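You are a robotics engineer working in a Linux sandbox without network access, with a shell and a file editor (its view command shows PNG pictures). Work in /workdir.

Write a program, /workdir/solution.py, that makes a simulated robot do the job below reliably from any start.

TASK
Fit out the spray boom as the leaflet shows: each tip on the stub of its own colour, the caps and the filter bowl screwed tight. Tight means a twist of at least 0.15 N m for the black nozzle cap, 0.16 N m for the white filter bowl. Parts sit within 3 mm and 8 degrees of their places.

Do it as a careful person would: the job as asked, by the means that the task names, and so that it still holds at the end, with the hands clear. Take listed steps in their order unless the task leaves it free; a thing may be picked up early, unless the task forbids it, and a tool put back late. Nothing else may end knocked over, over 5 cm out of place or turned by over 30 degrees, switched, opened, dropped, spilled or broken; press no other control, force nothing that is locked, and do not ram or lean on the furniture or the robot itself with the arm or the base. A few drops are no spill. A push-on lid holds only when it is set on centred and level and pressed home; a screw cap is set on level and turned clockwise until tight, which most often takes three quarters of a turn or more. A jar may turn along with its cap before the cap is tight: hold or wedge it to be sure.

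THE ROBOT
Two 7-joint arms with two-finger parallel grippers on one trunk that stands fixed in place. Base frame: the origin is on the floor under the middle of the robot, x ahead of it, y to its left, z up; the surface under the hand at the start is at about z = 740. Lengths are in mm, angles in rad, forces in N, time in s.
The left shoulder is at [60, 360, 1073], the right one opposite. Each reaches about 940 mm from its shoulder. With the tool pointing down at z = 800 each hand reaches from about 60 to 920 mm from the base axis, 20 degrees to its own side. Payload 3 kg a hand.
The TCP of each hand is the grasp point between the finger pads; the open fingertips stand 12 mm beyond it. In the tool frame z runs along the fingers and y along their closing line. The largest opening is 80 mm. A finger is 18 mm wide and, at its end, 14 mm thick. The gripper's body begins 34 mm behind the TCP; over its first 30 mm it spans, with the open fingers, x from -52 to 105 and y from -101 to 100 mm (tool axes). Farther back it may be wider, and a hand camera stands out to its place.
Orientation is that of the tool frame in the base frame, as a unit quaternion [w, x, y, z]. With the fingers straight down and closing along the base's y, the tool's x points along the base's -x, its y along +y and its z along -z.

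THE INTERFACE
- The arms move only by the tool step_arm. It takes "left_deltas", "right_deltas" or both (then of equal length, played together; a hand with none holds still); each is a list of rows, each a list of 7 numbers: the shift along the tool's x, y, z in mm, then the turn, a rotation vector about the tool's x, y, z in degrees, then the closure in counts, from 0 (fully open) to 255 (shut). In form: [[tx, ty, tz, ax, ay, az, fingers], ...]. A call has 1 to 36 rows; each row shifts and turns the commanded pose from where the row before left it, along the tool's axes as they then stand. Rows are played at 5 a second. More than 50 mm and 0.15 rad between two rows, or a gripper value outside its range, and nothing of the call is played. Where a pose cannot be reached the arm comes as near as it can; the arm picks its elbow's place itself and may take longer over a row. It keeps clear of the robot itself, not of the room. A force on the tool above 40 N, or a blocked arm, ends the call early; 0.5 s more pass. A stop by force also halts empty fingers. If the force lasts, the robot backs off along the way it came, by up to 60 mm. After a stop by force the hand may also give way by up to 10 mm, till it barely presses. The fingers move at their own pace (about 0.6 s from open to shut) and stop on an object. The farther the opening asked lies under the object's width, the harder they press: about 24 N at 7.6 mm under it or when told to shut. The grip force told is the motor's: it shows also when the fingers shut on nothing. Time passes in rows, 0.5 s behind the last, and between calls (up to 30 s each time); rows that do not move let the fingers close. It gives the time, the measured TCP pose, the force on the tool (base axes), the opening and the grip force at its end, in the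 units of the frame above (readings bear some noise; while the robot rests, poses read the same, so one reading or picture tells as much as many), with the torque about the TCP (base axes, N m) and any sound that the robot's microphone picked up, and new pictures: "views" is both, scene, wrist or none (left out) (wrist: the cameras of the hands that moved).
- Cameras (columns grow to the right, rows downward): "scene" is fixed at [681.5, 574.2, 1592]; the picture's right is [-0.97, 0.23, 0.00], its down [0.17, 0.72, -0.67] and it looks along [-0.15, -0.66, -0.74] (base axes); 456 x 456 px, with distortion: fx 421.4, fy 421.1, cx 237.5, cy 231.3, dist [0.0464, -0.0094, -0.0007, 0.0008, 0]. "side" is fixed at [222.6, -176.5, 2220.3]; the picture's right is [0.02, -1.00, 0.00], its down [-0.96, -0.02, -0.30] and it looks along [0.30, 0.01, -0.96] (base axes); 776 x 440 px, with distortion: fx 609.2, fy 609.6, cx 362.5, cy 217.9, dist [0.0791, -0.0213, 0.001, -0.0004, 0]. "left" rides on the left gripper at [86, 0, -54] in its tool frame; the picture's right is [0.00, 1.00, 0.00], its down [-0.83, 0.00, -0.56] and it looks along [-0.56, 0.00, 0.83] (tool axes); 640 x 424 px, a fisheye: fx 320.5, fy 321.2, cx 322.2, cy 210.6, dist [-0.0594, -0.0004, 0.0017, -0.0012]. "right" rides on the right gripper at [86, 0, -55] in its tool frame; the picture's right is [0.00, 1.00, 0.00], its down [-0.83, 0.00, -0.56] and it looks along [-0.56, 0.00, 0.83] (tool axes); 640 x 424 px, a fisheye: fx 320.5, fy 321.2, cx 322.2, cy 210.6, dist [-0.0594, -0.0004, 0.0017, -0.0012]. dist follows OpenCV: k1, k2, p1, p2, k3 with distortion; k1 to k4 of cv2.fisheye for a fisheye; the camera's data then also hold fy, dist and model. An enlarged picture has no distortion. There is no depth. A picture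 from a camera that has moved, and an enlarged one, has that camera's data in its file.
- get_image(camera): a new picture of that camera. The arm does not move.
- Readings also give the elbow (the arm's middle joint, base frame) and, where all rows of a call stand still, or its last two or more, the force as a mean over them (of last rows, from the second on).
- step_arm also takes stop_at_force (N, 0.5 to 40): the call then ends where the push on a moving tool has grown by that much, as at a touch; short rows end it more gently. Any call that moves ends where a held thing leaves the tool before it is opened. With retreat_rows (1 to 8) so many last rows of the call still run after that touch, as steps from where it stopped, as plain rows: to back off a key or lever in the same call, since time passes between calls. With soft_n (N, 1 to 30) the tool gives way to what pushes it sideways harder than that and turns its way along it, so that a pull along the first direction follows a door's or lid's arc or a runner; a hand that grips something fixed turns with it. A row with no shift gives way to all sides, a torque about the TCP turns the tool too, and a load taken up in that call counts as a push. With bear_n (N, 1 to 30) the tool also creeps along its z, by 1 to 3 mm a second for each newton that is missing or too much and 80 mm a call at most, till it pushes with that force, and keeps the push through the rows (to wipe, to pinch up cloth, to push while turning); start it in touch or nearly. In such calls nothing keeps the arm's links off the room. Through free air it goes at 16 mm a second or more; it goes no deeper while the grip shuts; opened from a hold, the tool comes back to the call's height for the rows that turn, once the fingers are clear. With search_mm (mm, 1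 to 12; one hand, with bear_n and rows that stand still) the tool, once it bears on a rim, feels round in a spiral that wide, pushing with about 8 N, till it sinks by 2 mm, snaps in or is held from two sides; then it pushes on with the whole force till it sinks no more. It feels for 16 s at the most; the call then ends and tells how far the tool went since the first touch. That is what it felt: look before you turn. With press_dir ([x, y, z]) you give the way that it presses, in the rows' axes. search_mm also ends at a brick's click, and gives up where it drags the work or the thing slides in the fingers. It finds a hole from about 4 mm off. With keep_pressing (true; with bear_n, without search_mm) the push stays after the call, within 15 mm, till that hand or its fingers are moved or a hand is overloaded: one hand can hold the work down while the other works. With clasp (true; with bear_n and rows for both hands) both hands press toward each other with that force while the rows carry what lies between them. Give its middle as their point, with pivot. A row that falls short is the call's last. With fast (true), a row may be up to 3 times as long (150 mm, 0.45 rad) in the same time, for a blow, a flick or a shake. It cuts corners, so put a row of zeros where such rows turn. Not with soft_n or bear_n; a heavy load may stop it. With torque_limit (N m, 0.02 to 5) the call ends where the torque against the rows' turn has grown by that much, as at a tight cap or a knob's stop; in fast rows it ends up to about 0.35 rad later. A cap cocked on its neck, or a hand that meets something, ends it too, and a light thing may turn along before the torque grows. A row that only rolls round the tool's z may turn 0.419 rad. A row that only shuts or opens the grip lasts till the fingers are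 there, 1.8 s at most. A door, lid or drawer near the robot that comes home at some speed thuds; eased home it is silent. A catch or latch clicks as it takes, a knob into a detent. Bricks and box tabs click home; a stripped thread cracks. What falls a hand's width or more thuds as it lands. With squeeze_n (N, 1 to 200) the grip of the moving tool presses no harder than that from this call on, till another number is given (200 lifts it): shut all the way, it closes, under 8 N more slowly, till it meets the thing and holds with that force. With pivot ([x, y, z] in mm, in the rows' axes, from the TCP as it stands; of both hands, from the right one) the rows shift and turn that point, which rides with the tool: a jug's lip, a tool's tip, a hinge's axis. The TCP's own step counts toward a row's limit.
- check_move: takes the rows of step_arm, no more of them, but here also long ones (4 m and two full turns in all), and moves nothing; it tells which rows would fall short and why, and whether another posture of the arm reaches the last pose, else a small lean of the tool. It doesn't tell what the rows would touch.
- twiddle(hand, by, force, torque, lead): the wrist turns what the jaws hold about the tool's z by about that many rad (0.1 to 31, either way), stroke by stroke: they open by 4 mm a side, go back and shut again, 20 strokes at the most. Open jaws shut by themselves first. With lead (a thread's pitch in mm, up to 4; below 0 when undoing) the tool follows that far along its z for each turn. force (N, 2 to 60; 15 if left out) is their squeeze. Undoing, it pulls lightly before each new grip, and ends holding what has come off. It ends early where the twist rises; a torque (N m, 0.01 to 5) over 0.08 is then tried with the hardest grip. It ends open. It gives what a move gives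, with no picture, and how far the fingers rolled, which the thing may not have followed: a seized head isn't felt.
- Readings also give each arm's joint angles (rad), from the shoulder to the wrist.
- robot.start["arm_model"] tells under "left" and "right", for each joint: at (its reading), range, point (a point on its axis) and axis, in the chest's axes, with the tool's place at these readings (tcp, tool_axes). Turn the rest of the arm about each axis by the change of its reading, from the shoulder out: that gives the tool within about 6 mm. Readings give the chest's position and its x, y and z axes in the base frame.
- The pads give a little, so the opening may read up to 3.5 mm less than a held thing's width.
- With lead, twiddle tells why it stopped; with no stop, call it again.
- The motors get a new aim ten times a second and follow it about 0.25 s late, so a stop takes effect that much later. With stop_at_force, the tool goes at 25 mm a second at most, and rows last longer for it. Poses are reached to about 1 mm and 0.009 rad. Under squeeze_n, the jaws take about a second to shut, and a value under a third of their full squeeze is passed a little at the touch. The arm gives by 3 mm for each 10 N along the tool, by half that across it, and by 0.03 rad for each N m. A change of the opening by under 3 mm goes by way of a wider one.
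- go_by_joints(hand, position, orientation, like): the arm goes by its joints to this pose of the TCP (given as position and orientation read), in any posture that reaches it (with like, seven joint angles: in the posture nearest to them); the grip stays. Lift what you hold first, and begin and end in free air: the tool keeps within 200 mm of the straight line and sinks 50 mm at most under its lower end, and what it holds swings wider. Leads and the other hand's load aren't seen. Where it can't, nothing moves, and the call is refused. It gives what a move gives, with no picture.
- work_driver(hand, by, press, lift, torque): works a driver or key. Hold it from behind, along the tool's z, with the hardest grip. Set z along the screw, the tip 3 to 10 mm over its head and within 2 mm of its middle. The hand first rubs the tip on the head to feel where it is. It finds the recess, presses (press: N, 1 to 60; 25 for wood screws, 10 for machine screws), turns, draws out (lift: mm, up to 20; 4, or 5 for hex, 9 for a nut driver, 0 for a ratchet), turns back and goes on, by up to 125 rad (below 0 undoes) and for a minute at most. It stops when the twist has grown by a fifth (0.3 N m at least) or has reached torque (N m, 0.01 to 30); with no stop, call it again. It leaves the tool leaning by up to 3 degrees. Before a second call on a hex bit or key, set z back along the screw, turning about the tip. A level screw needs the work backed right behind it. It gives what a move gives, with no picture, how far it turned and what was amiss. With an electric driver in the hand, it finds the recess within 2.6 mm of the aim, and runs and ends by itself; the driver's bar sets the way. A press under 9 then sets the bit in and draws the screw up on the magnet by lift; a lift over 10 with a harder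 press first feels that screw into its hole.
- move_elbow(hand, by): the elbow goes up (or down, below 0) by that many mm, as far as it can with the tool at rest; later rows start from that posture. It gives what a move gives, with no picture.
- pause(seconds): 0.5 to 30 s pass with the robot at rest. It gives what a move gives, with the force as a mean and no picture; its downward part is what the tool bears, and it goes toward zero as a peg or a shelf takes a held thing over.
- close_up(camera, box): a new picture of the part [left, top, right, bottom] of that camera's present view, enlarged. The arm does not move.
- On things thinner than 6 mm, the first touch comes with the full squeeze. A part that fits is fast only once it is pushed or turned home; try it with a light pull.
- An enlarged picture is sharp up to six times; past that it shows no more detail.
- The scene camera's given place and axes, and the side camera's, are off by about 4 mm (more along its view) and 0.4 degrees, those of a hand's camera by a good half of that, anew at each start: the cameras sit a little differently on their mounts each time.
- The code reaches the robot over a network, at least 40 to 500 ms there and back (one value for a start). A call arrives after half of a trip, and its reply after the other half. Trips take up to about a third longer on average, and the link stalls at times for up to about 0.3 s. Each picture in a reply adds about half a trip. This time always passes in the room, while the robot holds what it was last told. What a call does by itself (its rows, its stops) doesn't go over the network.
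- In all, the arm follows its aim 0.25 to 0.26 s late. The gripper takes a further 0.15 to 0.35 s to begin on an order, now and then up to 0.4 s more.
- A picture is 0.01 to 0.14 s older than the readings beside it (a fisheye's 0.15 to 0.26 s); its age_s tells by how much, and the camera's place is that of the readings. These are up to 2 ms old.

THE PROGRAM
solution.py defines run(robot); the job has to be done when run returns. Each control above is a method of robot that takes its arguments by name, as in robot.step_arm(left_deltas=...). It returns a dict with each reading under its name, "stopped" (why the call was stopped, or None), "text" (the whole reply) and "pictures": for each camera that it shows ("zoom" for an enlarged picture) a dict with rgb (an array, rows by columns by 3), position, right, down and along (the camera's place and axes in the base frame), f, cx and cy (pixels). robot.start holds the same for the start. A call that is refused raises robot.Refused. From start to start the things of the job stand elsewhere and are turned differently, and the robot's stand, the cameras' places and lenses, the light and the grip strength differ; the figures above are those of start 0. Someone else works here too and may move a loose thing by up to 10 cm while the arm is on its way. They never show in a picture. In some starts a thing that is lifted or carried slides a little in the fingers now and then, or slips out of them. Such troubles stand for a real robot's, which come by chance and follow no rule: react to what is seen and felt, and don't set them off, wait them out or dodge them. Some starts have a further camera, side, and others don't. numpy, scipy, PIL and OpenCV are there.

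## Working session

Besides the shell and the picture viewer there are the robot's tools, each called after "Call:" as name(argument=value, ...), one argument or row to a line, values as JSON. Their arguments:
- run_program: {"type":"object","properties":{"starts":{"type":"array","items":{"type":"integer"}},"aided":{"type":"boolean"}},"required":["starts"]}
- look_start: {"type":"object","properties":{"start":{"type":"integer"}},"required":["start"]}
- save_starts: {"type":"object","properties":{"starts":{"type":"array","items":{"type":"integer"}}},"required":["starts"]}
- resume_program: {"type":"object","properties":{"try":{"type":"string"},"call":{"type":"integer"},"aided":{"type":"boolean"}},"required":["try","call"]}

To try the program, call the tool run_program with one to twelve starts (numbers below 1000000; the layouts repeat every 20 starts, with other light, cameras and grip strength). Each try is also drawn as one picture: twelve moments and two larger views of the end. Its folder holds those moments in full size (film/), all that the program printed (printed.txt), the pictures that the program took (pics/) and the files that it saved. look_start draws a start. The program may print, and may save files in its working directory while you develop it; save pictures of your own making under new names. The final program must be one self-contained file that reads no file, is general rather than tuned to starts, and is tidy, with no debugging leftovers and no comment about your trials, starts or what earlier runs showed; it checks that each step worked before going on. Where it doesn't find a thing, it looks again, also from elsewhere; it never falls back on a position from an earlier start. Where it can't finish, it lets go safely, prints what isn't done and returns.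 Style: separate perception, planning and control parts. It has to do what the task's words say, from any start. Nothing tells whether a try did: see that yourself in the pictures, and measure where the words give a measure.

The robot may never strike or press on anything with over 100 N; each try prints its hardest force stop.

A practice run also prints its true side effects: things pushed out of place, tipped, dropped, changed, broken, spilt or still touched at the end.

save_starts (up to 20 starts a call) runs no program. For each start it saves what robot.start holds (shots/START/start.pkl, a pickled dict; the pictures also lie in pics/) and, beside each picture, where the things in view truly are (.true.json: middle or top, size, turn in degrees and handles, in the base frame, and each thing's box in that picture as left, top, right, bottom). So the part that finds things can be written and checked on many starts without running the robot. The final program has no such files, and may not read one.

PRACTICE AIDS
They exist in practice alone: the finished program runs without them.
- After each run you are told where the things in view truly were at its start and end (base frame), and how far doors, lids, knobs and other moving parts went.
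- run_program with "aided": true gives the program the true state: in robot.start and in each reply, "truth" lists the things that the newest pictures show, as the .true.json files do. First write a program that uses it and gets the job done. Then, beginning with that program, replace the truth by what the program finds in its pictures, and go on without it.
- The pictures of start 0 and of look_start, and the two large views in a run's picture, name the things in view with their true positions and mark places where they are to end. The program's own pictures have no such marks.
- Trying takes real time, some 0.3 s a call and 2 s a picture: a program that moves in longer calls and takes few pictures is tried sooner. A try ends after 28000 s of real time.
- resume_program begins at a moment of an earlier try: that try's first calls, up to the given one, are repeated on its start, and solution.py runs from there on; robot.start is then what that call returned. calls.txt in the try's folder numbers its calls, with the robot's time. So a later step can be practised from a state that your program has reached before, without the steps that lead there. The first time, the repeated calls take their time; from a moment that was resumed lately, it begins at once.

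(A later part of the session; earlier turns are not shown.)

```bash
cd /workdir; ls; ls src dev runs; wc src/*; cat src/a_things.py
```

```text
dev
pics
runs
shots
solution.py
src
start0
dev:
all.png
ba0.py
baL.npy
baL.png
baR.npy
baR.png
base.py
boomfit.py
cal0.pkl
colstat.py
fit0.py
grip.py
hough.py
hough2.py
leaf.py
m.png
m2.png
mont.py
mosaic.py
probe_lib.py
shapefit.py
stats.py
stats.txt
t_fit.py
t_fit2.py
t_survey.py
util.py

runs:
002_start1
003_start0
004_start0
005_start0
006_start0
007_start0
008_start0
009_start0
010_start0
010_start18
010_start2
010_start3
011_start1
011_start10
011_start12
011_start13
011_start15
011_start17
011_start19
011_start4
011_start6
011_start7
011_start9
012_start0
013_start0
014_start0
015_start0
016_start0
017_start0
018_start0

src:
a_things.py
b_perception.py
  264  1499 11371 src/a_things.py
  431  2708 21587 src/b_perception.py
  695  4207 32958 total
"""Fit out the spray boom: strainers, cores, tips, caps, filter screen and bowl.

Lengths are in mm and angles in degrees, in the base frame, unless a name says otherwise.
The file has five parts: the things, perception, planning, control and the job itself.
"""
from dataclasses import dataclass, field, replace

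import cv2
import numpy as np
from scipy.optimize import least_squares, linear_sum_assignment
from scipy.spatial.transform import Rotation
from scipy.stats import theilslopes

# ======================================================================================
# The things
# ======================================================================================

TABLE = 740.0
UP = np.array([0.0, 0.0, 1.0])


def unit(v):
    return v / np.maximum(np.linalg.norm(v, axis=-1, keepdims=True), 1e-9)


def heading(angle):
    return np.array([np.cos(np.radians(angle)), np.sin(np.radians(angle)), 0.0])


def bearing(v):
    return float(np.degrees(np.arctan2(v[1], v[0])))


def wrap(angle):
    return (angle + 180.0) % 360.0 - 180.0


class Shape:
    """A solid of revolution, given by its half section as (radius, height above the foot)."""

    GRID, BELOW = 10, 40

    def __init__(self, section, rims, walls, bands=(), lying=90.0, rights_from=0.0):
        self.section = np.array(section, float)
        self.rims = rims                    # (radius, height, weight) of the sharp circles
        self.walls = walls                  # (radius, from, to, weight) of the cylinders
        self.bands = bands                  # (radius, from, to) where the fingers may hold it
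        self.lying = lying                  # lean of its axis when it lies on its side
        self.rights_from = rights_from      # let go at a smaller lean, it falls on its foot
        self.radius, self.height = self.section.max(0)
        solid = np.zeros((110 * self.GRID, 30 * self.GRID), np.uint8)
        outline = (self.section + [0, self.BELOW]) * self.GRID
        cv2.fillPoly(solid, [np.round(outline).astype(np.int32)], 1)
        self.solid = cv2.erode(solid, np.ones((5, 5))).astype(bool)

    def contains(self, points):
        row = np.clip((points[..., 2] + self.BELOW) * self.GRID, 0, len(self.solid) - 1)
        column = np.minimum(np.hypot(points[..., 0], points[..., 1]) * self.GRID, self.solid.shape[1] - 1)
        return self.solid[row.astype(int), column.astype(int)]

    def depth(self, axis):
        """How far the lowest point lies under the middle of the foot."""
        return float(np.max(self.section @ [np.hypot(axis[0], axis[1]), -axis[2]]))


STRAINER = Shape(
    section=[(0, 0), (4.9, 0), (4.9, 3), (4.7, 3), (4.7, 18), (6.9, 18), (6.9, 26), (3.3, 26), (3.3, 21), (0, 21)],
    rims=[(6.9, 25.9, 1), (3.3, 26, 1), (6.9, 18.2, 1), (4.9, 0.2, 1), (4.9, 3, 1)],
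    walls=[(6.9, 18.5, 25.5, 1), (4.7, 3.5, 17.5, 1)],
    bands=[(6.9, 17.5, 26)], lying=83.0, rights_from=12.0)
CORE = Shape(
    section=[(1.4, 0), (6.6, 0), (6.6, 11), (5.7, 12), (1.4, 12)],
    rims=[(1.4, 12, 3), (5.7, 12, 0.7), (6.6, 11, 0.7), (6.6, 0.2, 0.7), (1.4, 0, 2)],
    walls=[(6.8, 0.5, 10.5, 1)],
    bands=[(6.8, 4.0, 11.5)], rights_from=30.0)
TIP = Shape(
    section=[(7.4, 0), (9.5, 0), (9.5, 9), (5.6, 9), (5.6, 16), (4.2, 17.3), (1.1, 17.3), (1.1, 6.5), (7.4, 6.5)],
    rims=[(1.1, 17.3, 1.5), (4.2, 17.3, 0.6), (5.6, 16, 1), (9.5, 8.8, 1), (9.5, 0.2, 1), (7.4, 0, 1)],
    walls=[(9.5, 0.5, 8.5, 1), (5.6, 9.5, 15.5, 1)],
    bands=[(9.5, 1.8, 9), (5.6, 10, 16)], lying=121.0, rights_from=47.0)
CAP = Shape(
    section=[(12.4, 0), (15.6, 0), (15.6, 21), (14.8, 22), (6.2, 22), (6.2, 19), (12.4, 19)],
    rims=[(6.2, 22, 2), (15.3, 21.6, 1), (15.6, 0.3, 1), (12.4, 0, 1)],
    walls=[(15.8, 1, 20.5, 1)],
    bands=[(15.8, 7, 21)], rights_from=40.0)
SCREEN = Shape(
    section=[(7.9, 0), (10.9, 0), (10.9, 5), (10.4, 5), (10.4, 39), (10.9, 39), (10.9, 43), (9.9, 44), (7.9, 44)],
    rims=[(7.9, 44, 1), (9.9, 44, 0.7), (10.9, 43, 1), (10.9, 39, 1), (10.9, 5, 1), (10.9, 0.8, 1), (7.9, 0, 1)],
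    walls=[(10.4, 6, 38, 1)],
    bands=[(10.9, 29, 43)], rights_from=18.0)
BOWL = Shape(
    section=[(17.4, 0), (21.2, 0), (21.2, 14), (20.6, 14), (20.6, 47.2), (18, 50), (0, 50), (0, 47), (17.4, 47)],
    rims=[(18, 50.2, 1), (20.6, 47.2, 1), (21, 0.5, 0.7), (17.4, 0, 1)],
    walls=[(20.6, 15, 46, 1)],
    bands=[(21.2, 30, 46), (21.2, 12, 28)], rights_from=22.0)

# The sockets of the boom have their heights from the mouth.
STUB = Shape(
    section=[(0, -36), (22, -36), (22, -33), (12, -33), (12, -2.3), (10.75, 0), (8.1, 0), (7.3, -1), (7.3, -14), (0, -14)],
    rims=[(22, -33.4, 1), (22, -36, 0.5), (12, -33, 0.7), (10.75, 0, 1), (8.1, 0, 1), (12, -2.3, 0.7)],
    walls=[(12, -32, -12, 1)])
NECK = Shape(
    section=[(0, -38), (22, -38), (22, -17), (20, -15), (17, -15), (17, -2), (15.6, 0), (12.4, 0), (11.4, -1),
             (11.4, -10), (0, -10)],
    rims=[(15.6, 0, 1), (12.4, 0, 1), (17, -2, 0.7), (22, -17, 0.7), (20, -15, 0.5)],
    walls=[(17, -14, -3, 0.7)])
STUB_MOUTH, NECK_MOUTH, RING = TABLE + 76, TABLE + 62, TABLE + 43
COLOURS = ("green", "yellow", "red", "blue")


@dataclass(frozen=True)
class Kind:
    """A kind of part. The heights are those of its foot over the mouth of its socket."""
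    name: str
    shape: Shape
    colour: str
    meets: float            # where it comes level with what is already there
    guided: float           # from where on it may be let go
    seat: float             # where it rests when it is let go
    tight: float = None     # where it is when it has been screwed down


KINDS = {kind.name: kind for kind in [
    *(Kind(colour + " tip", TIP, colour, 6.0, 3.0, 0.0) for colour in COLOURS),
    Kind("screen", SCREEN, "orange", 0.0, -5.0, -10.0),
    Kind("bowl", BOWL, "white", 34.0, -4.0, -7.5, tight=-12.0),
    Kind("strainer", STRAINER, "white", 0.0, -15.5, -32.0),
    Kind("core", CORE, "brass", 0.0, -2.0, -6.0),
    Kind("cap", CAP, "black", 17.5, -3.0, -6.0, tight=-10.0)]}

# The leaflet's steps, each as a list of (kind, socket).
STEPS = [[("strainer", colour) for colour in COLOURS],
         [("core", colour) for colour in COLOURS],
         [(colour + " tip", colour) for colour in COLOURS],
         [("cap", colour) for colour in COLOURS],
         [("screen", "filter")],
         [("bowl", "filter")]]


@dataclass(eq=False)
class Pose:
    """Where a round thing is: the middle of its foot and the direction from foot to top."""
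    foot: np.ndarray
    axis: np.ndarray = field(default_factory=UP.copy)

    def at(self, height):
        return self.foot + height * self.axis

    @property
    def lean(self):
        return float(np.degrees(np.arccos(np.clip(self.axis[2], -1, 1))))


@dataclass(eq=False)
class Part:
    kind: Kind
    pose: Pose
    score: float = 0.0

    @property
    def middle(self):
        return self.pose.at(self.kind.shape.height / 2)


def resting(shape, middle, floor, lean=0.0, direction=0.0):
    """The pose of a shape that rests on a floor, with its middle over a point."""
    axis = np.sin(np.radians(lean)) * heading(direction) + np.cos(np.radians(lean)) * UP
    foot = np.asarray(middle, float) - axis * shape.height / 2
    foot[2] = floor + shape.depth(axis)
    return Pose(foot, axis)


@dataclass(eq=False)
class Socket:
    name: str
    shape: Shape
    mouth: np.ndarray
    filled: float = 0.0     # how high its parts stand over the mouth


class Trouble(Exception):
    """A step did not work."""


class Bench:
    """What is known of the workplace. Its own axes start at the filter neck: ahead and left.

    Obstacles are upright blocks: rows of x, y, angle, half length, half width, rounding, top.
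    """

    PLATE = (0, 0, 34, 138, 0, 8)
    FITTINGS = [(0, 0, 0, 186, 8, 32), (0, 196, 10, 8, 0, 36), (0, -196, 10, 8, 0, 36),
                (0, 117, 14, 8, 0, 39), (0, -117, 14, 8, 0, 39), (28, 0, 10, 10, 0, 35), (45, 0, 9, 0, 6, 31),
                *((ahead, left, 0, 0, 5, 13) for ahead in (-26, 26) for left in (-130, 130))]
    LEAFLET_LEAN = 30.0

    def __init__(self, stubs):
        self.sockets = {colour: Socket(colour, STUB, mouth) for colour, mouth in stubs.items()}
        self.sockets["filter"] = Socket("filter", NECK, np.r_[np.mean(list(stubs.values()), 0)[:2], NECK_MOUTH])
        self.wall = -np.inf     # how far left the wall on the right is
        self.leaflet = None     # middle of its front edge, the way it faces away, half its width
        self.boards = []
        self.bare = np.zeros((0, 3))
        self.parts = []

    @property
    def angle(self):
        mouths = sorted((socket.mouth for socket in self.sockets.values()), key=lambda mouth: mouth[1])
        return bearing(mouths[-1] - mouths[0]) - 90

    def place(self, ahead, left, height=TABLE):
        ahead, left = np.asarray(ahead, float)[..., None], np.asarray(left, float)[..., None]
        origin = np.r_[self.sockets["filter"].mouth[:2], height]
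        return origin + ahead * heading(self.angle) + left * heading(self.angle + 90)

    def _block(self, ahead, left, length, width, rounding, height):
        return [*self.place(ahead, left)[:2], self.angle, length, width, rounding, TABLE + height]

    def floors(self):
        return [self._block(*self.PLATE), *self.boards]

    def boom(self):
        blocks = [self._block(*fitting) for fitting in self.FITTINGS]
        for socket in self.sockets.values():
            x, y, z = socket.mouth
            stem = (12 if socket.shape is STUB else 17) + 4 * (socket.filled > 0)
            blocks += [[x, y, 0, 0, 0, 22, RING + 2], [x, y, 0, 0, 0, stem, z + socket.filled]]
        return blocks

    def obstacles(self, without=None):
        return np.array(self.floors() + self.boom() + [block_of(part) for part in self.parts if part is not without])

    def floor_at(self, point):
        floors = np.array(self.floors())
        return float(np.max(floors[beside(point[None], floors)[0] < 3.5, 6], initial=TABLE))

    def from_screens(self, points):
        """Distance of points from the wall and the leaflet; below zero behind them."""
        distance = (points - self.place(0, 0)) @ heading(self.angle + 90) - self.wall
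        if self.leaflet is not None:
            middle, away, half_width = self.leaflet
            lean = np.radians(self.LEAFLET_LEAN)
            before = (middle - points) @ (np.cos(lean) * away - np.sin(lean) * UP)
            aside = np.abs((points - middle) @ np.cross(UP, away)) - half_width
            distance = np.minimum(distance, np.maximum(before, aside))
        return distance


def block_of(part):
    shape, pose = part.kind.shape, part.pose
    top = pose.foot[2] + shape.depth(-pose.axis)
    length = np.hypot(*pose.axis[:2]) * shape.height / 2
    if length < 2:
        return [*part.middle[:2], 0, 0, 0, shape.radius, top]
    return [*part.middle[:2], bearing(pose.axis), length, shape.radius, 1, top]


def beside(points, blocks):
    """Level distance of each point from each block; below zero over it."""
    x, y, angle, length, width, rounding, _ = blocks.T
    dx, dy = points[:, :1] - x, points[:, 1:2] - y
    cos, sin = np.cos(np.radians(angle)), np.sin(np.radians(angle))
    u, v = np.abs(dx * cos + dy * sin) - length, np.abs(dy * cos - dx * sin) - width
    return np.hypot(np.maximum(u, 0), np.maximum(v, 0)) + np.minimum(np.maximum(u, v), 0) - rounding
```

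```bash
cd /workdir; cat src/b_perception.py
```

```text
# ======================================================================================
# Perception
# ======================================================================================

class View:
    """A picture with its camera; mount is the camera's calibrated offset (mm, then rad)."""

    def __init__(self, picture, mount=None):
        self.picture = picture
        self.rgb = picture["rgb"]
        self.focal = picture["f"]
        self.tones = np.sqrt(self.rgb.astype(np.float32) + 8) * 16
        self.smooth = cv2.GaussianBlur(self.tones, (0, 0), 1.0)
        self.adjust(np.zeros(6) if mount is None else mount)

    def adjust(self, mount):
        given = Rotation.from_matrix(np.c_[self.picture["right"], self.picture["down"], self.picture["along"]])
        self.eye = self.picture["position"] + given.apply(mount[:3])
        self.axes = (given * Rotation.from_rotvec(mount[3:])).as_matrix()

    def project(self, points):
        return pixels(self.picture, (points - self.eye) @ self.axes)

    def shows(self, points, border=3):
        uv = self.project(points)
        return ((uv >= border) & (uv < np.array(self.rgb.shape[1::-1]) - border)).all(-1)

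    def point(self, uv, height):
        """The point at that height which a pixel of an enlarged picture shows."""
        ray = self.axes @ np.r_[(np.asarray(uv) - [self.picture["cx"], self.picture["cy"]]) / self.focal, 1]
        return self.eye + ray * (height - self.eye[2]) / ray[2]

    def scale(self, point):
        """Pixels to the mm at a point."""
        return float(np.linalg.norm(self.project(point + self.axes[:, 0]) - self.project(point)))


def pixels(lens, local):
    """Pixels of points given in a camera's own axes."""
    flat = local[..., :2] / np.maximum(local[..., 2:], 1e-3)
    if lens.get("model") == "fisheye":
        tangent = np.maximum(np.linalg.norm(flat, axis=-1, keepdims=True), 1e-9)
        angle = np.arctan(tangent)
        flat = flat / tangent * angle * np.polyval([*lens["dist"][::-1], 1], angle ** 2)
    return flat * [lens["f"], lens.get("fy", lens["f"])] + [lens["cx"], lens["cy"]]


def sample(image, uv):
    uv = uv.astype(np.float32)
    return cv2.remap(image, uv[..., 0], uv[..., 1], cv2.INTER_LINEAR, borderMode=cv2.BORDER_REPLICATE)


# ---- Shapes: finding a known solid by its edges

def outline(view, shape, pose, cover=None):
    """The edges of a shape that the camera sees: points, tangents and weights.

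    cover is (shape, point) of a solid on the same axis that hides some of it.
    """
    to_eye = view.eye - pose.foot
    front = unit(to_eye - (to_eye @ pose.axis) * pose.axis + [1e-6, 2e-6, 3e-6])
    frame = np.array([front, np.cross(pose.axis, front), pose.axis])
    eye = frame @ to_eye
    spacing = shape.radius / 12
    pieces = []
    for radius, height, weight in shape.rims:
        a = np.linspace(0, 2 * np.pi, max(16, int(2 * np.pi * radius / spacing)), endpoint=False)
        pieces.append(np.c_[radius * np.cos(a), radius * np.sin(a), height + 0 * a,
                            -np.sin(a), np.cos(a), 0 * a, weight + 0 * a])
    for radius, low, high, weight in shape.walls:
        if eye[0] > 1.5 * radius:
            x = radius ** 2 / eye[0]
            heights = np.arange(low, high, spacing * np.linalg.norm(eye) / eye[0])
            for y in np.sqrt(radius ** 2 - x ** 2) * np.array([-1, 1]):
                pieces.append(np.array([[x, y, z, 0, 0, 1, weight] for z in heights]))
    edges = np.vstack(pieces)
    rays = edges[:, None, :3] + unit(eye - edges[:, :3])[:, None] * np.geomspace(0.5, 70, 36)[:, None]
    hidden = shape.contains(rays).any(1)
    if cover is not None:
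        hidden |= cover[0].contains(rays - frame @ (cover[1] - pose.foot)).any(1)
    edges = edges[~hidden]
    return pose.foot + edges[:, :3] @ frame, edges[:, 3:6] @ frame, edges[:, 6]


def across(view, points, tangents):
    """Pixels of edge points, and the directions across the edge there."""
    uv = view.project(points)
    along = unit(view.project(points + 0.01 * tangents) - uv)
    return uv, np.c_[-along[:, 1], along[:, 0]]


def search(view, shape, poses, span, cover=None, level=True):
    """The best of some poses, each shifted by up to span, and its score (1: all edges there).

    The shift is level, or else square to the line of sight.
    """
    middle = poses[0].at(shape.height / 2)
    scale = view.scale(middle)
    zoom = min(1.5, 26 / shape.radius / scale)
    shifts = int(np.ceil(span * scale * zoom))
    half = shifts + int((np.ptp(shape.section[:, 1]) + shape.radius + 25) * scale * zoom)
    corner = view.project(middle) - half / zoom
    grid = np.dstack(np.meshgrid(*[np.arange(2 * half + 1.0)] * 2)) / zoom + corner
    patch = sample(cv2.GaussianBlur(view.tones, (0, 0), max(0.6, 0.7 / zoom)), grid)
    down, right = np.gradient(patch, axis=(0, 1))
    xx, yy, xy = (right * right).sum(2), (down * down).sum(2), (right * down).sum(2)
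    slant = np.array([xx - yy, 2 * xy]) / (xx + yy + 12)
    windows = np.lib.stride_tricks.sliding_window_view(slant, (2 * shifts + 1,) * 2, (1, 2))
    best, best_score = poses[0], -1.0
    for pose in poses:
        points, tangents, weights = outline(view, shape, pose, cover)
        if len(points) < 10:
            continue
        uv, normals = across(view, points, tangents)
        x, y = np.clip(np.round((uv - corner) * zoom).astype(int) - shifts, 0, windows.shape[1] - 1).T
        wanted = np.array([normals[:, 0] ** 2 - normals[:, 1] ** 2, 2 * normals.prod(1)]) * weights / weights.sum()
        scores = np.tensordot(wanted.astype(np.float32), windows[:, y, x], 2)
        row, column = np.unravel_index(scores.argmax(), scores.shape)
        if scores[row, column] > best_score:
            centre = points.mean(0)
            plane = np.eye(3)[:2] if level else np.linalg.svd([centre - view.eye])[2][1:]
            rate = (view.project(centre + plane) - view.project(centre)).T
            step = np.linalg.solve(rate, np.array([column - shifts, row - shifts]) / zoom) @ plane
            best, best_score = Pose(pose.foot + step, pose.axis), float(scores[row, column])
    return best, best_score


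def nearest_edges(view, points, tangents, reach):
    """For model edges, the picture's edges within reach (pixels), with how sure each is."""
    uv, normals = across(view, points, tangents)
    offsets = np.arange(-np.ceil(reach) - 2, np.ceil(reach) + 3)
    profile = sample(view.smooth, uv[:, None] + normals[:, None] * offsets[:, None])
    strength = np.linalg.norm(profile[:, 2:] - profile[:, :-2], axis=2) / 2
    before, here, after = strength[:, :-2], strength[:, 1:-1], strength[:, 2:]
    peaks = ((here >= before) & (here > after)) * here * np.exp(-(offsets[2:-2] / reach) ** 2)
    pick = np.arange(len(uv)), peaks.argmax(1)
    a, b, c = before[pick], here[pick], after[pick]
    offset = offsets[2:-2][pick[1]] + np.clip(0.5 * (a - c) / np.minimum(a - 2 * b + c, -1e-6), -0.5, 0.5)
    sure = (peaks[pick] > 0) * view.shows(points) * b ** 2 / (b ** 2 + 9)
    return uv + normals * offset[:, None], normals, sure


def refine(view, shape, pose, shifts, turns=(), cover=None):
    """Fit a pose closely to the picture's edges.

    shifts (mm) and turns (rotation vectors, rad) are the ways in which it may move, each as long
    as it is likely to be off.
    """
    shifts, turns = np.reshape(shifts, (-1, 3)), np.reshape(turns, (-1, 3))
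    start, pivot = pose, pose.at(shape.height / 2)
    scale = view.scale(pivot)

    def posed(amounts):
        turn = Rotation.from_rotvec(amounts[len(shifts):] @ turns)
        return Pose(pivot + turn.apply(start.foot - pivot) + amounts[:len(shifts)] @ shifts, turn.apply(start.axis))

    amounts = np.zeros(len(shifts) + len(turns))
    for reach in np.maximum(np.array([0.09, 0.07, 0.05, 0.04, 0.04, 0.04]) * shape.radius ** 0.5 * 3 * scale, 1.5):
        points, tangents, weights = outline(view, shape, pose, cover)
        if len(points) < 10:
            break
        found, normals, sure = nearest_edges(view, points, tangents, reach)
        uv = view.project(points)
        miss = ((found - uv) * normals).sum(1)
        motions = [*shifts[:, None], *(np.cross(turn, points - pivot) for turn in turns)]
        rates = np.array([((view.project(points + 0.01 * m) - uv) * normals).sum(1) * 100 for m in motions]).T
        trust = weights * sure ** 2 / (1 + (2 * miss / reach) ** 2) / (0.3 * scale) ** 2
        amounts = amounts + np.linalg.solve((rates.T * trust) @ rates + np.eye(len(amounts)),
                                            rates.T @ (trust * miss) - amounts)
        pose = posed(amounts)
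    return pose


def locate(view, bench, kind, near, span, enough=1.0):
    """The loose part of a kind near a point: standing, upside down or lying, as it fits best."""
    shape = kind.shape
    pixel = view.project(near)
    floor = bench.floor_at(near)
    stances = [[(0, 0)], [(shape.lying, direction) for direction in range(0, 360, 12)]]
    if shape is not SCREEN:
        stances.append([(180, 0)])
    best = Part(kind, None, -1.0)
    for stance, handicap in zip(stances, (0.0, 0.04, 0.06)):
        if best.score < enough:
            height = resting(shape, near, floor, stance[0][0]).at(shape.height / 2)[2]
            poses = [resting(shape, view.point(pixel, height), floor, *angles) for angles in stance]
            pose, score = search(view, shape, poses, span)
            if score - handicap > best.score:
                best = Part(kind, pose, score - handicap)
    rise = bench.floor_at(best.middle) - floor
    if rise:
        best.pose.foot += view.point(view.project(best.middle), best.middle[2] + rise) - best.middle
        best.pose, best.score = search(view, shape, [best.pose], 3)
    best.pose = refine(view, shape, best.pose, 2 * np.eye(3)[:2], [0.15 * UP] if 10 < best.pose.lean < 170 else [])
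    return best


def locate_held(view, shape, expected, closing):
    """The pose of a part between fingers that close along a direction, and its score."""
    middle = expected.at(shape.height / 2)
    sight = unit(middle - view.eye)
    square = np.cross(sight, closing)
    pose, score = search(view, shape, [expected], 9, level=False)
    slid = []
    for pitch in (-40, -30, -20, -12, -6, 0, 6, 12, 20, 30, 40):
        axis = Rotation.from_rotvec(np.radians(pitch) * closing).apply(expected.axis)
        slid += [Pose(middle + depth * sight - axis * shape.height / 2, axis) for depth in (-4, 0, 4, 8)]
    other, other_score = search(view, shape, slid, 9, level=False)
    if other_score > score + 0.1:
        pose, score = other, other_score
    pose = refine(view, shape, pose, [square, closing, 0.15 * sight], [0.03 * closing])
    if abs((pose.at(shape.height / 2) - middle) @ square) > 0.8 or pose.axis @ expected.axis < np.cos(np.radians(3)):
        pose = refine(view, shape, pose, [square, closing, 2 * sight], [0.1 * closing])
    return pose, score


def locate_fitted(view, kind, socket):
    """The pose of a part in or on a socket, and its score."""
    lowest = kind.seat if kind.tight is None else kind.tight
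    poses = [Pose(socket.mouth + rise * UP) for rise in np.arange(lowest - 1, kind.meets + 1)]
    cover = (socket.shape, socket.mouth)
    pose, score = search(view, kind.shape, poses, 0.5, cover)
    pose = Pose(np.r_[socket.mouth[:2], pose.foot[2]])
    return refine(view, kind.shape, pose, np.diag([0.1, 0.1, 1.0]), cover=cover), score


def calibrate(sightings, sockets):
    """Offsets of the hand cameras, and the sockets' exact places, from (hand, socket, view)s."""
    hands = sorted({hand for hand, _, _ in sightings})
    mounts = {hand: np.zeros(6) for hand in hands}
    heights = np.array([socket.mouth[2] for socket in sockets])

    def apply(values):
        mounts.update(zip(hands, values[:6 * len(hands)].reshape(-1, 6)))
        for socket, mouth in zip(sockets, values[6 * len(hands):].reshape(-1, 3)):
            socket.mouth = mouth.copy()

    def misses(values):
        apply(values)
        out = [(np.array([socket.mouth[2] for socket in sockets]) - heights) / 0.15]
        out += [mount / [3, 3, 3, 0.005, 0.005, 0.005] for mount in mounts.values()]
        for hand, socket, view, local in seen:
            view.adjust(mounts[hand])
            miss, sight = view.eye + view.axes @ local - socket.mouth, unit(view.axes @ local)
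            out.append((miss - 0.8 * sight * (sight @ miss)) * 1500 / np.linalg.norm(local))
        return np.concatenate(out)

    for span in (12, 3, 2):
        seen = []
        for hand, socket, view in sightings:
            view.adjust(mounts[hand])
            pose, score = search(view, socket.shape, [Pose(socket.mouth)], span)
            if score > 0.35:
                pose = refine(view, socket.shape, pose, 3 * np.eye(3))
                seen.append((hand, socket, view, (pose.foot - view.eye) @ view.axes))
        values = np.concatenate([*mounts.values(), *(socket.mouth for socket in sockets)])
        fit = least_squares(misses, values, loss="soft_l1", f_scale=2.0, x_scale="jac")
        apply(fit.x)
    if {socket for _, socket, _, _ in seen} != set(sockets) or len(seen) < 0.7 * len(sightings):
        raise Trouble("the boom's stubs are not clear in the pictures")
    return mounts, float(np.sqrt(np.mean(fit.fun ** 2)))


# ---- Colours: what is where on the bench

def tints(view):
    """Red and blue against green, and brightness, as logarithms."""
    red, green, blue = np.log(cv2.GaussianBlur(view.rgb, (0, 0), 1.0).astype(np.float32) + 4).transpose(2, 0, 1)
    return np.dstack([red - green, blue - green, (red + green + blue) / 3])


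def table_tint(view):
    """The commonest colour of a picture that shows mostly table."""
    values = tints(view)[::4, ::4].reshape(-1, 3)
    counts, reds, blues = np.histogram2d(values[:, 0], values[:, 1], np.linspace(-0.6, 0.6, 81))
    row, column = np.unravel_index(cv2.GaussianBlur(counts, (0, 0), 1.0).argmax(), counts.shape)
    return np.array([reds[row:row + 2].mean(), blues[column:column + 2].mean()])


def colour_masks(view, tint):
    """Which pixels have which colour, judged against the table's own."""
    values = tints(view)
    few = values[::4, ::4].reshape(-1, 3)
    table = np.r_[tint, np.median(few[:, 2])]
    for _ in range(3):
        close = few[np.abs(few[:, :2] - table[:2]).max(1) < 0.06]
        if len(close) > 500:
            table = np.median(close, 0)
    red, blue, bright = (values - table).transpose(2, 0, 1)
    return {
        "table": (np.abs(red) < 0.07) & (blue > -0.11) & (blue < 0.055) & (bright > -0.8),
        "white": (np.abs(red + 0.04) < 0.1) & (blue > 0.055) & (blue < 0.22) & (bright > -0.42),
        "black": (np.abs(red + 0.02) < 0.12) & (blue > 0.045) & (bright < -0.55),
        "wood": (np.abs(red - 0.19) < 0.1) & (blue < -0.15) & (blue > -0.45),
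        "brass": (np.abs(red - 0.21) < 0.13) & (blue < -0.47) & (blue > -1.1),
        "yellow": (np.abs(red - 0.14) < 0.16) & (blue < -1.1),
        "orange": (red > 0.36) & (red < 0.9) & (blue < -0.4),
        "red": (red > 0.65) & (blue > -0.35),
        "green": (red < -0.5) & (blue < 0.05),
        "blue": (red < -0.22) & (blue > 0.5)}


def blobs(view, mask, height):
    """The patches of a mask, largest first, as (place at that height, area in square mm)."""
    mask = cv2.morphologyEx(mask.astype(np.uint8), cv2.MORPH_OPEN, np.ones((3, 3)))
    _, _, stats, centres = cv2.connectedComponentsWithStats(mask)
    places = [view.point(centre, height) for centre in centres[1:]]
    areas = [size / view.scale(place) ** 2 for size, place in zip(stats[1:, 4], places)]
    return sorted(zip(places, areas), key=lambda blob: -blob[1])


def find_stubs(pictures):
    """The mouth of each stub, roughly, from (view, masks) that show the coloured rings."""
    stubs = {}
    for colour in COLOURS:
        found = []
        for view, masks in pictures:
            for place, area in blobs(view, masks[colour], RING)[:3]:
                if area > 450:
                    found.append(search(view, STUB, [Pose(np.r_[place[:2], STUB_MOUTH])], 14))
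        pose, score = max(found, key=lambda match: match[1], default=(None, 0))
        if score < 0.3:
            raise Trouble(f"the {colour} stub is not in sight")
        stubs[colour] = pose.foot
    spread = np.linalg.svd(list(stubs.values()) - np.mean(list(stubs.values()), 0))[1]
    if spread[1] > 15 or not 230 < spread[0] < 290:
        raise Trouble("the stubs that were found do not make a boom")
    return stubs


def chart(pictures, points, names):
    """For points over the table: which of them are in sight, and which show which colours."""
    seen = np.zeros(points.shape[:2], bool)
    shown = {name: seen.copy() for name in names}
    for view, masks in pictures:
        inside = view.shows(points)
        columns, rows = np.round(view.project(points[inside])).astype(int).T
        seen |= inside
        for name in names:
            shown[name][inside] |= masks[name][rows, columns]
    return seen, shown


def find_wall(pictures, bench):
    """How far to the right bare table is seen."""
    lefts = np.arange(-250, -900, -4.0)
    _, shown = chart(pictures, bench.place(*np.meshgrid(np.arange(-160, 60, 4.0), lefts)), ["table"])
    ends = np.flatnonzero(shown["table"].mean(1) < 0.15)
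    return float(lefts[ends[0] if len(ends) else -1])


def map_bench(pictures, bench):
    """Enter the bare table, the wooden boards and the leaflet."""
    cell = 2.0
    grid = bench.place(*np.meshgrid(np.arange(-330, 440, cell), np.arange(bench.wall + 20, 660, cell)), TABLE + 10)
    _, shown = chart(pictures, grid, ["table", "wood", "white"])
    table = cv2.morphologyEx(shown["table"].astype(np.uint8), cv2.MORPH_OPEN, np.ones((3, 3)))
    bench.bare = grid[::10, ::10][cv2.erode(table, np.ones((21, 21)), borderValue=0)[::10, ::10] > 0] - 10 * UP

    def patches(mask, least):
        mask = cv2.morphologyEx((mask & (table == 0)).astype(np.uint8), cv2.MORPH_CLOSE, np.ones((3, 3)))
        _, labels, stats, _ = cv2.connectedComponentsWithStats(cv2.morphologyEx(mask, cv2.MORPH_OPEN, np.ones((7, 7))))
        return [labels == k for k in np.argsort(-stats[:, 4]) if k and stats[k, 4] * cell ** 2 > least]

    bench.boards = []
    for patch in patches(shown["wood"], 4000):
        (x, y), (length, width), angle = cv2.minAreaRect(grid[patch][:, :2].astype(np.float32))
        height = 20 if min(length, width) > 85 else 12
        bench.boards.append([x, y, angle, length / 2, width / 2, 0, TABLE + height])
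    for patch in patches(shown["white"], 8000)[:1]:
        rows = np.flatnonzero(patch.any(1))
        front = grid[rows, patch[rows].argmax(1)]
        slope, offset, _, _ = theilslopes(front[:, 0], front[:, 1], method="joint")
        along = front[np.abs(front[:, 0] - offset - slope * front[:, 1]) < 10, 1]
        middle = (along.min() + along.max()) / 2
        bench.leaflet = (np.array([offset + slope * middle, middle, TABLE + 4]), unit(np.array([1, -slope, 0])),
                         max(np.ptp(along) / 2, 205.0) + 5)


def blot(view, free, corners):
    """Take what a convex body hides out of a mask."""
    if ((corners - view.eye) @ view.axes[:, 2] > 20).all():
        hull = cv2.convexHull(np.round(view.project(corners)).astype(np.int32))
        cv2.fillConvexPoly(free, hull, 0)


def corners_of(block, margin, bottom=TABLE):
    x, y, angle, length, width, rounding, top = block
    turns = np.radians(np.arange(15, 360, 30))
    u = np.sign(np.cos(turns)) * length + (rounding + margin) * np.cos(turns)
    v = np.sign(np.sin(turns)) * width + (rounding + margin) * np.sin(turns)
    ring = np.outer(u, heading(angle)) + np.outer(v, heading(angle + 90)) + [x, y, 0]
    return np.vstack([ring + (top + margin) * UP, ring + bottom * UP])


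def find_parts(view, masks, bench):
    """The loose parts that a wide picture shows."""
    free = np.ones(view.rgb.shape[:2], np.uint8)
    for block in bench.boom():
        blot(view, free, corners_of(block, 2, min(block[6], TABLE + 16)))
    if bench.leaflet is not None:
        middle, away, half_width = bench.leaflet
        rise = 200 * (UP + np.tan(np.radians(bench.LEAFLET_LEAN)) * away)
        blot(view, free, np.array([middle + side * half_width * np.cross(UP, away) + up * rise
                                   for side in (-1, 1) for up in (0, 1)]))
    parts = []
    for kind in KINDS.values():
        size = np.pi * kind.shape.radius ** 2
        for place, area in blobs(view, masks[kind.colour] & (free > 0), TABLE + 0.7 * kind.shape.height):
            column, row = view.project(place).astype(int)
            if not 0.25 < area / size < 3.2 or not free[row, column] or bench.from_screens(place) < 0:
                continue
            place = view.point((column, row), place[2] + bench.floor_at(place) - TABLE)
            part = locate(view, bench, kind, place, 6 + kind.shape.height / 4, enough=0.55)
            if part.score > (0.25 if kind.shape is TIP else 0.4):
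                parts.append(part)
                blot(view, free, corners_of(block_of(part), 1.5, bench.floor_at(part.middle)))
    return parts


def merge_parts(parts):
    """Of several sightings of one place, keep the clearest."""
    kept = []
    for part in sorted(parts, key=lambda part: -part.score):
        gaps = [np.linalg.norm((part.middle - other.middle)[:2]) / (part.kind.shape.radius + other.kind.shape.radius)
                for other in kept]
        if min(gaps, default=np.inf) > 0.9:
            kept.append(part)
    return kept
```

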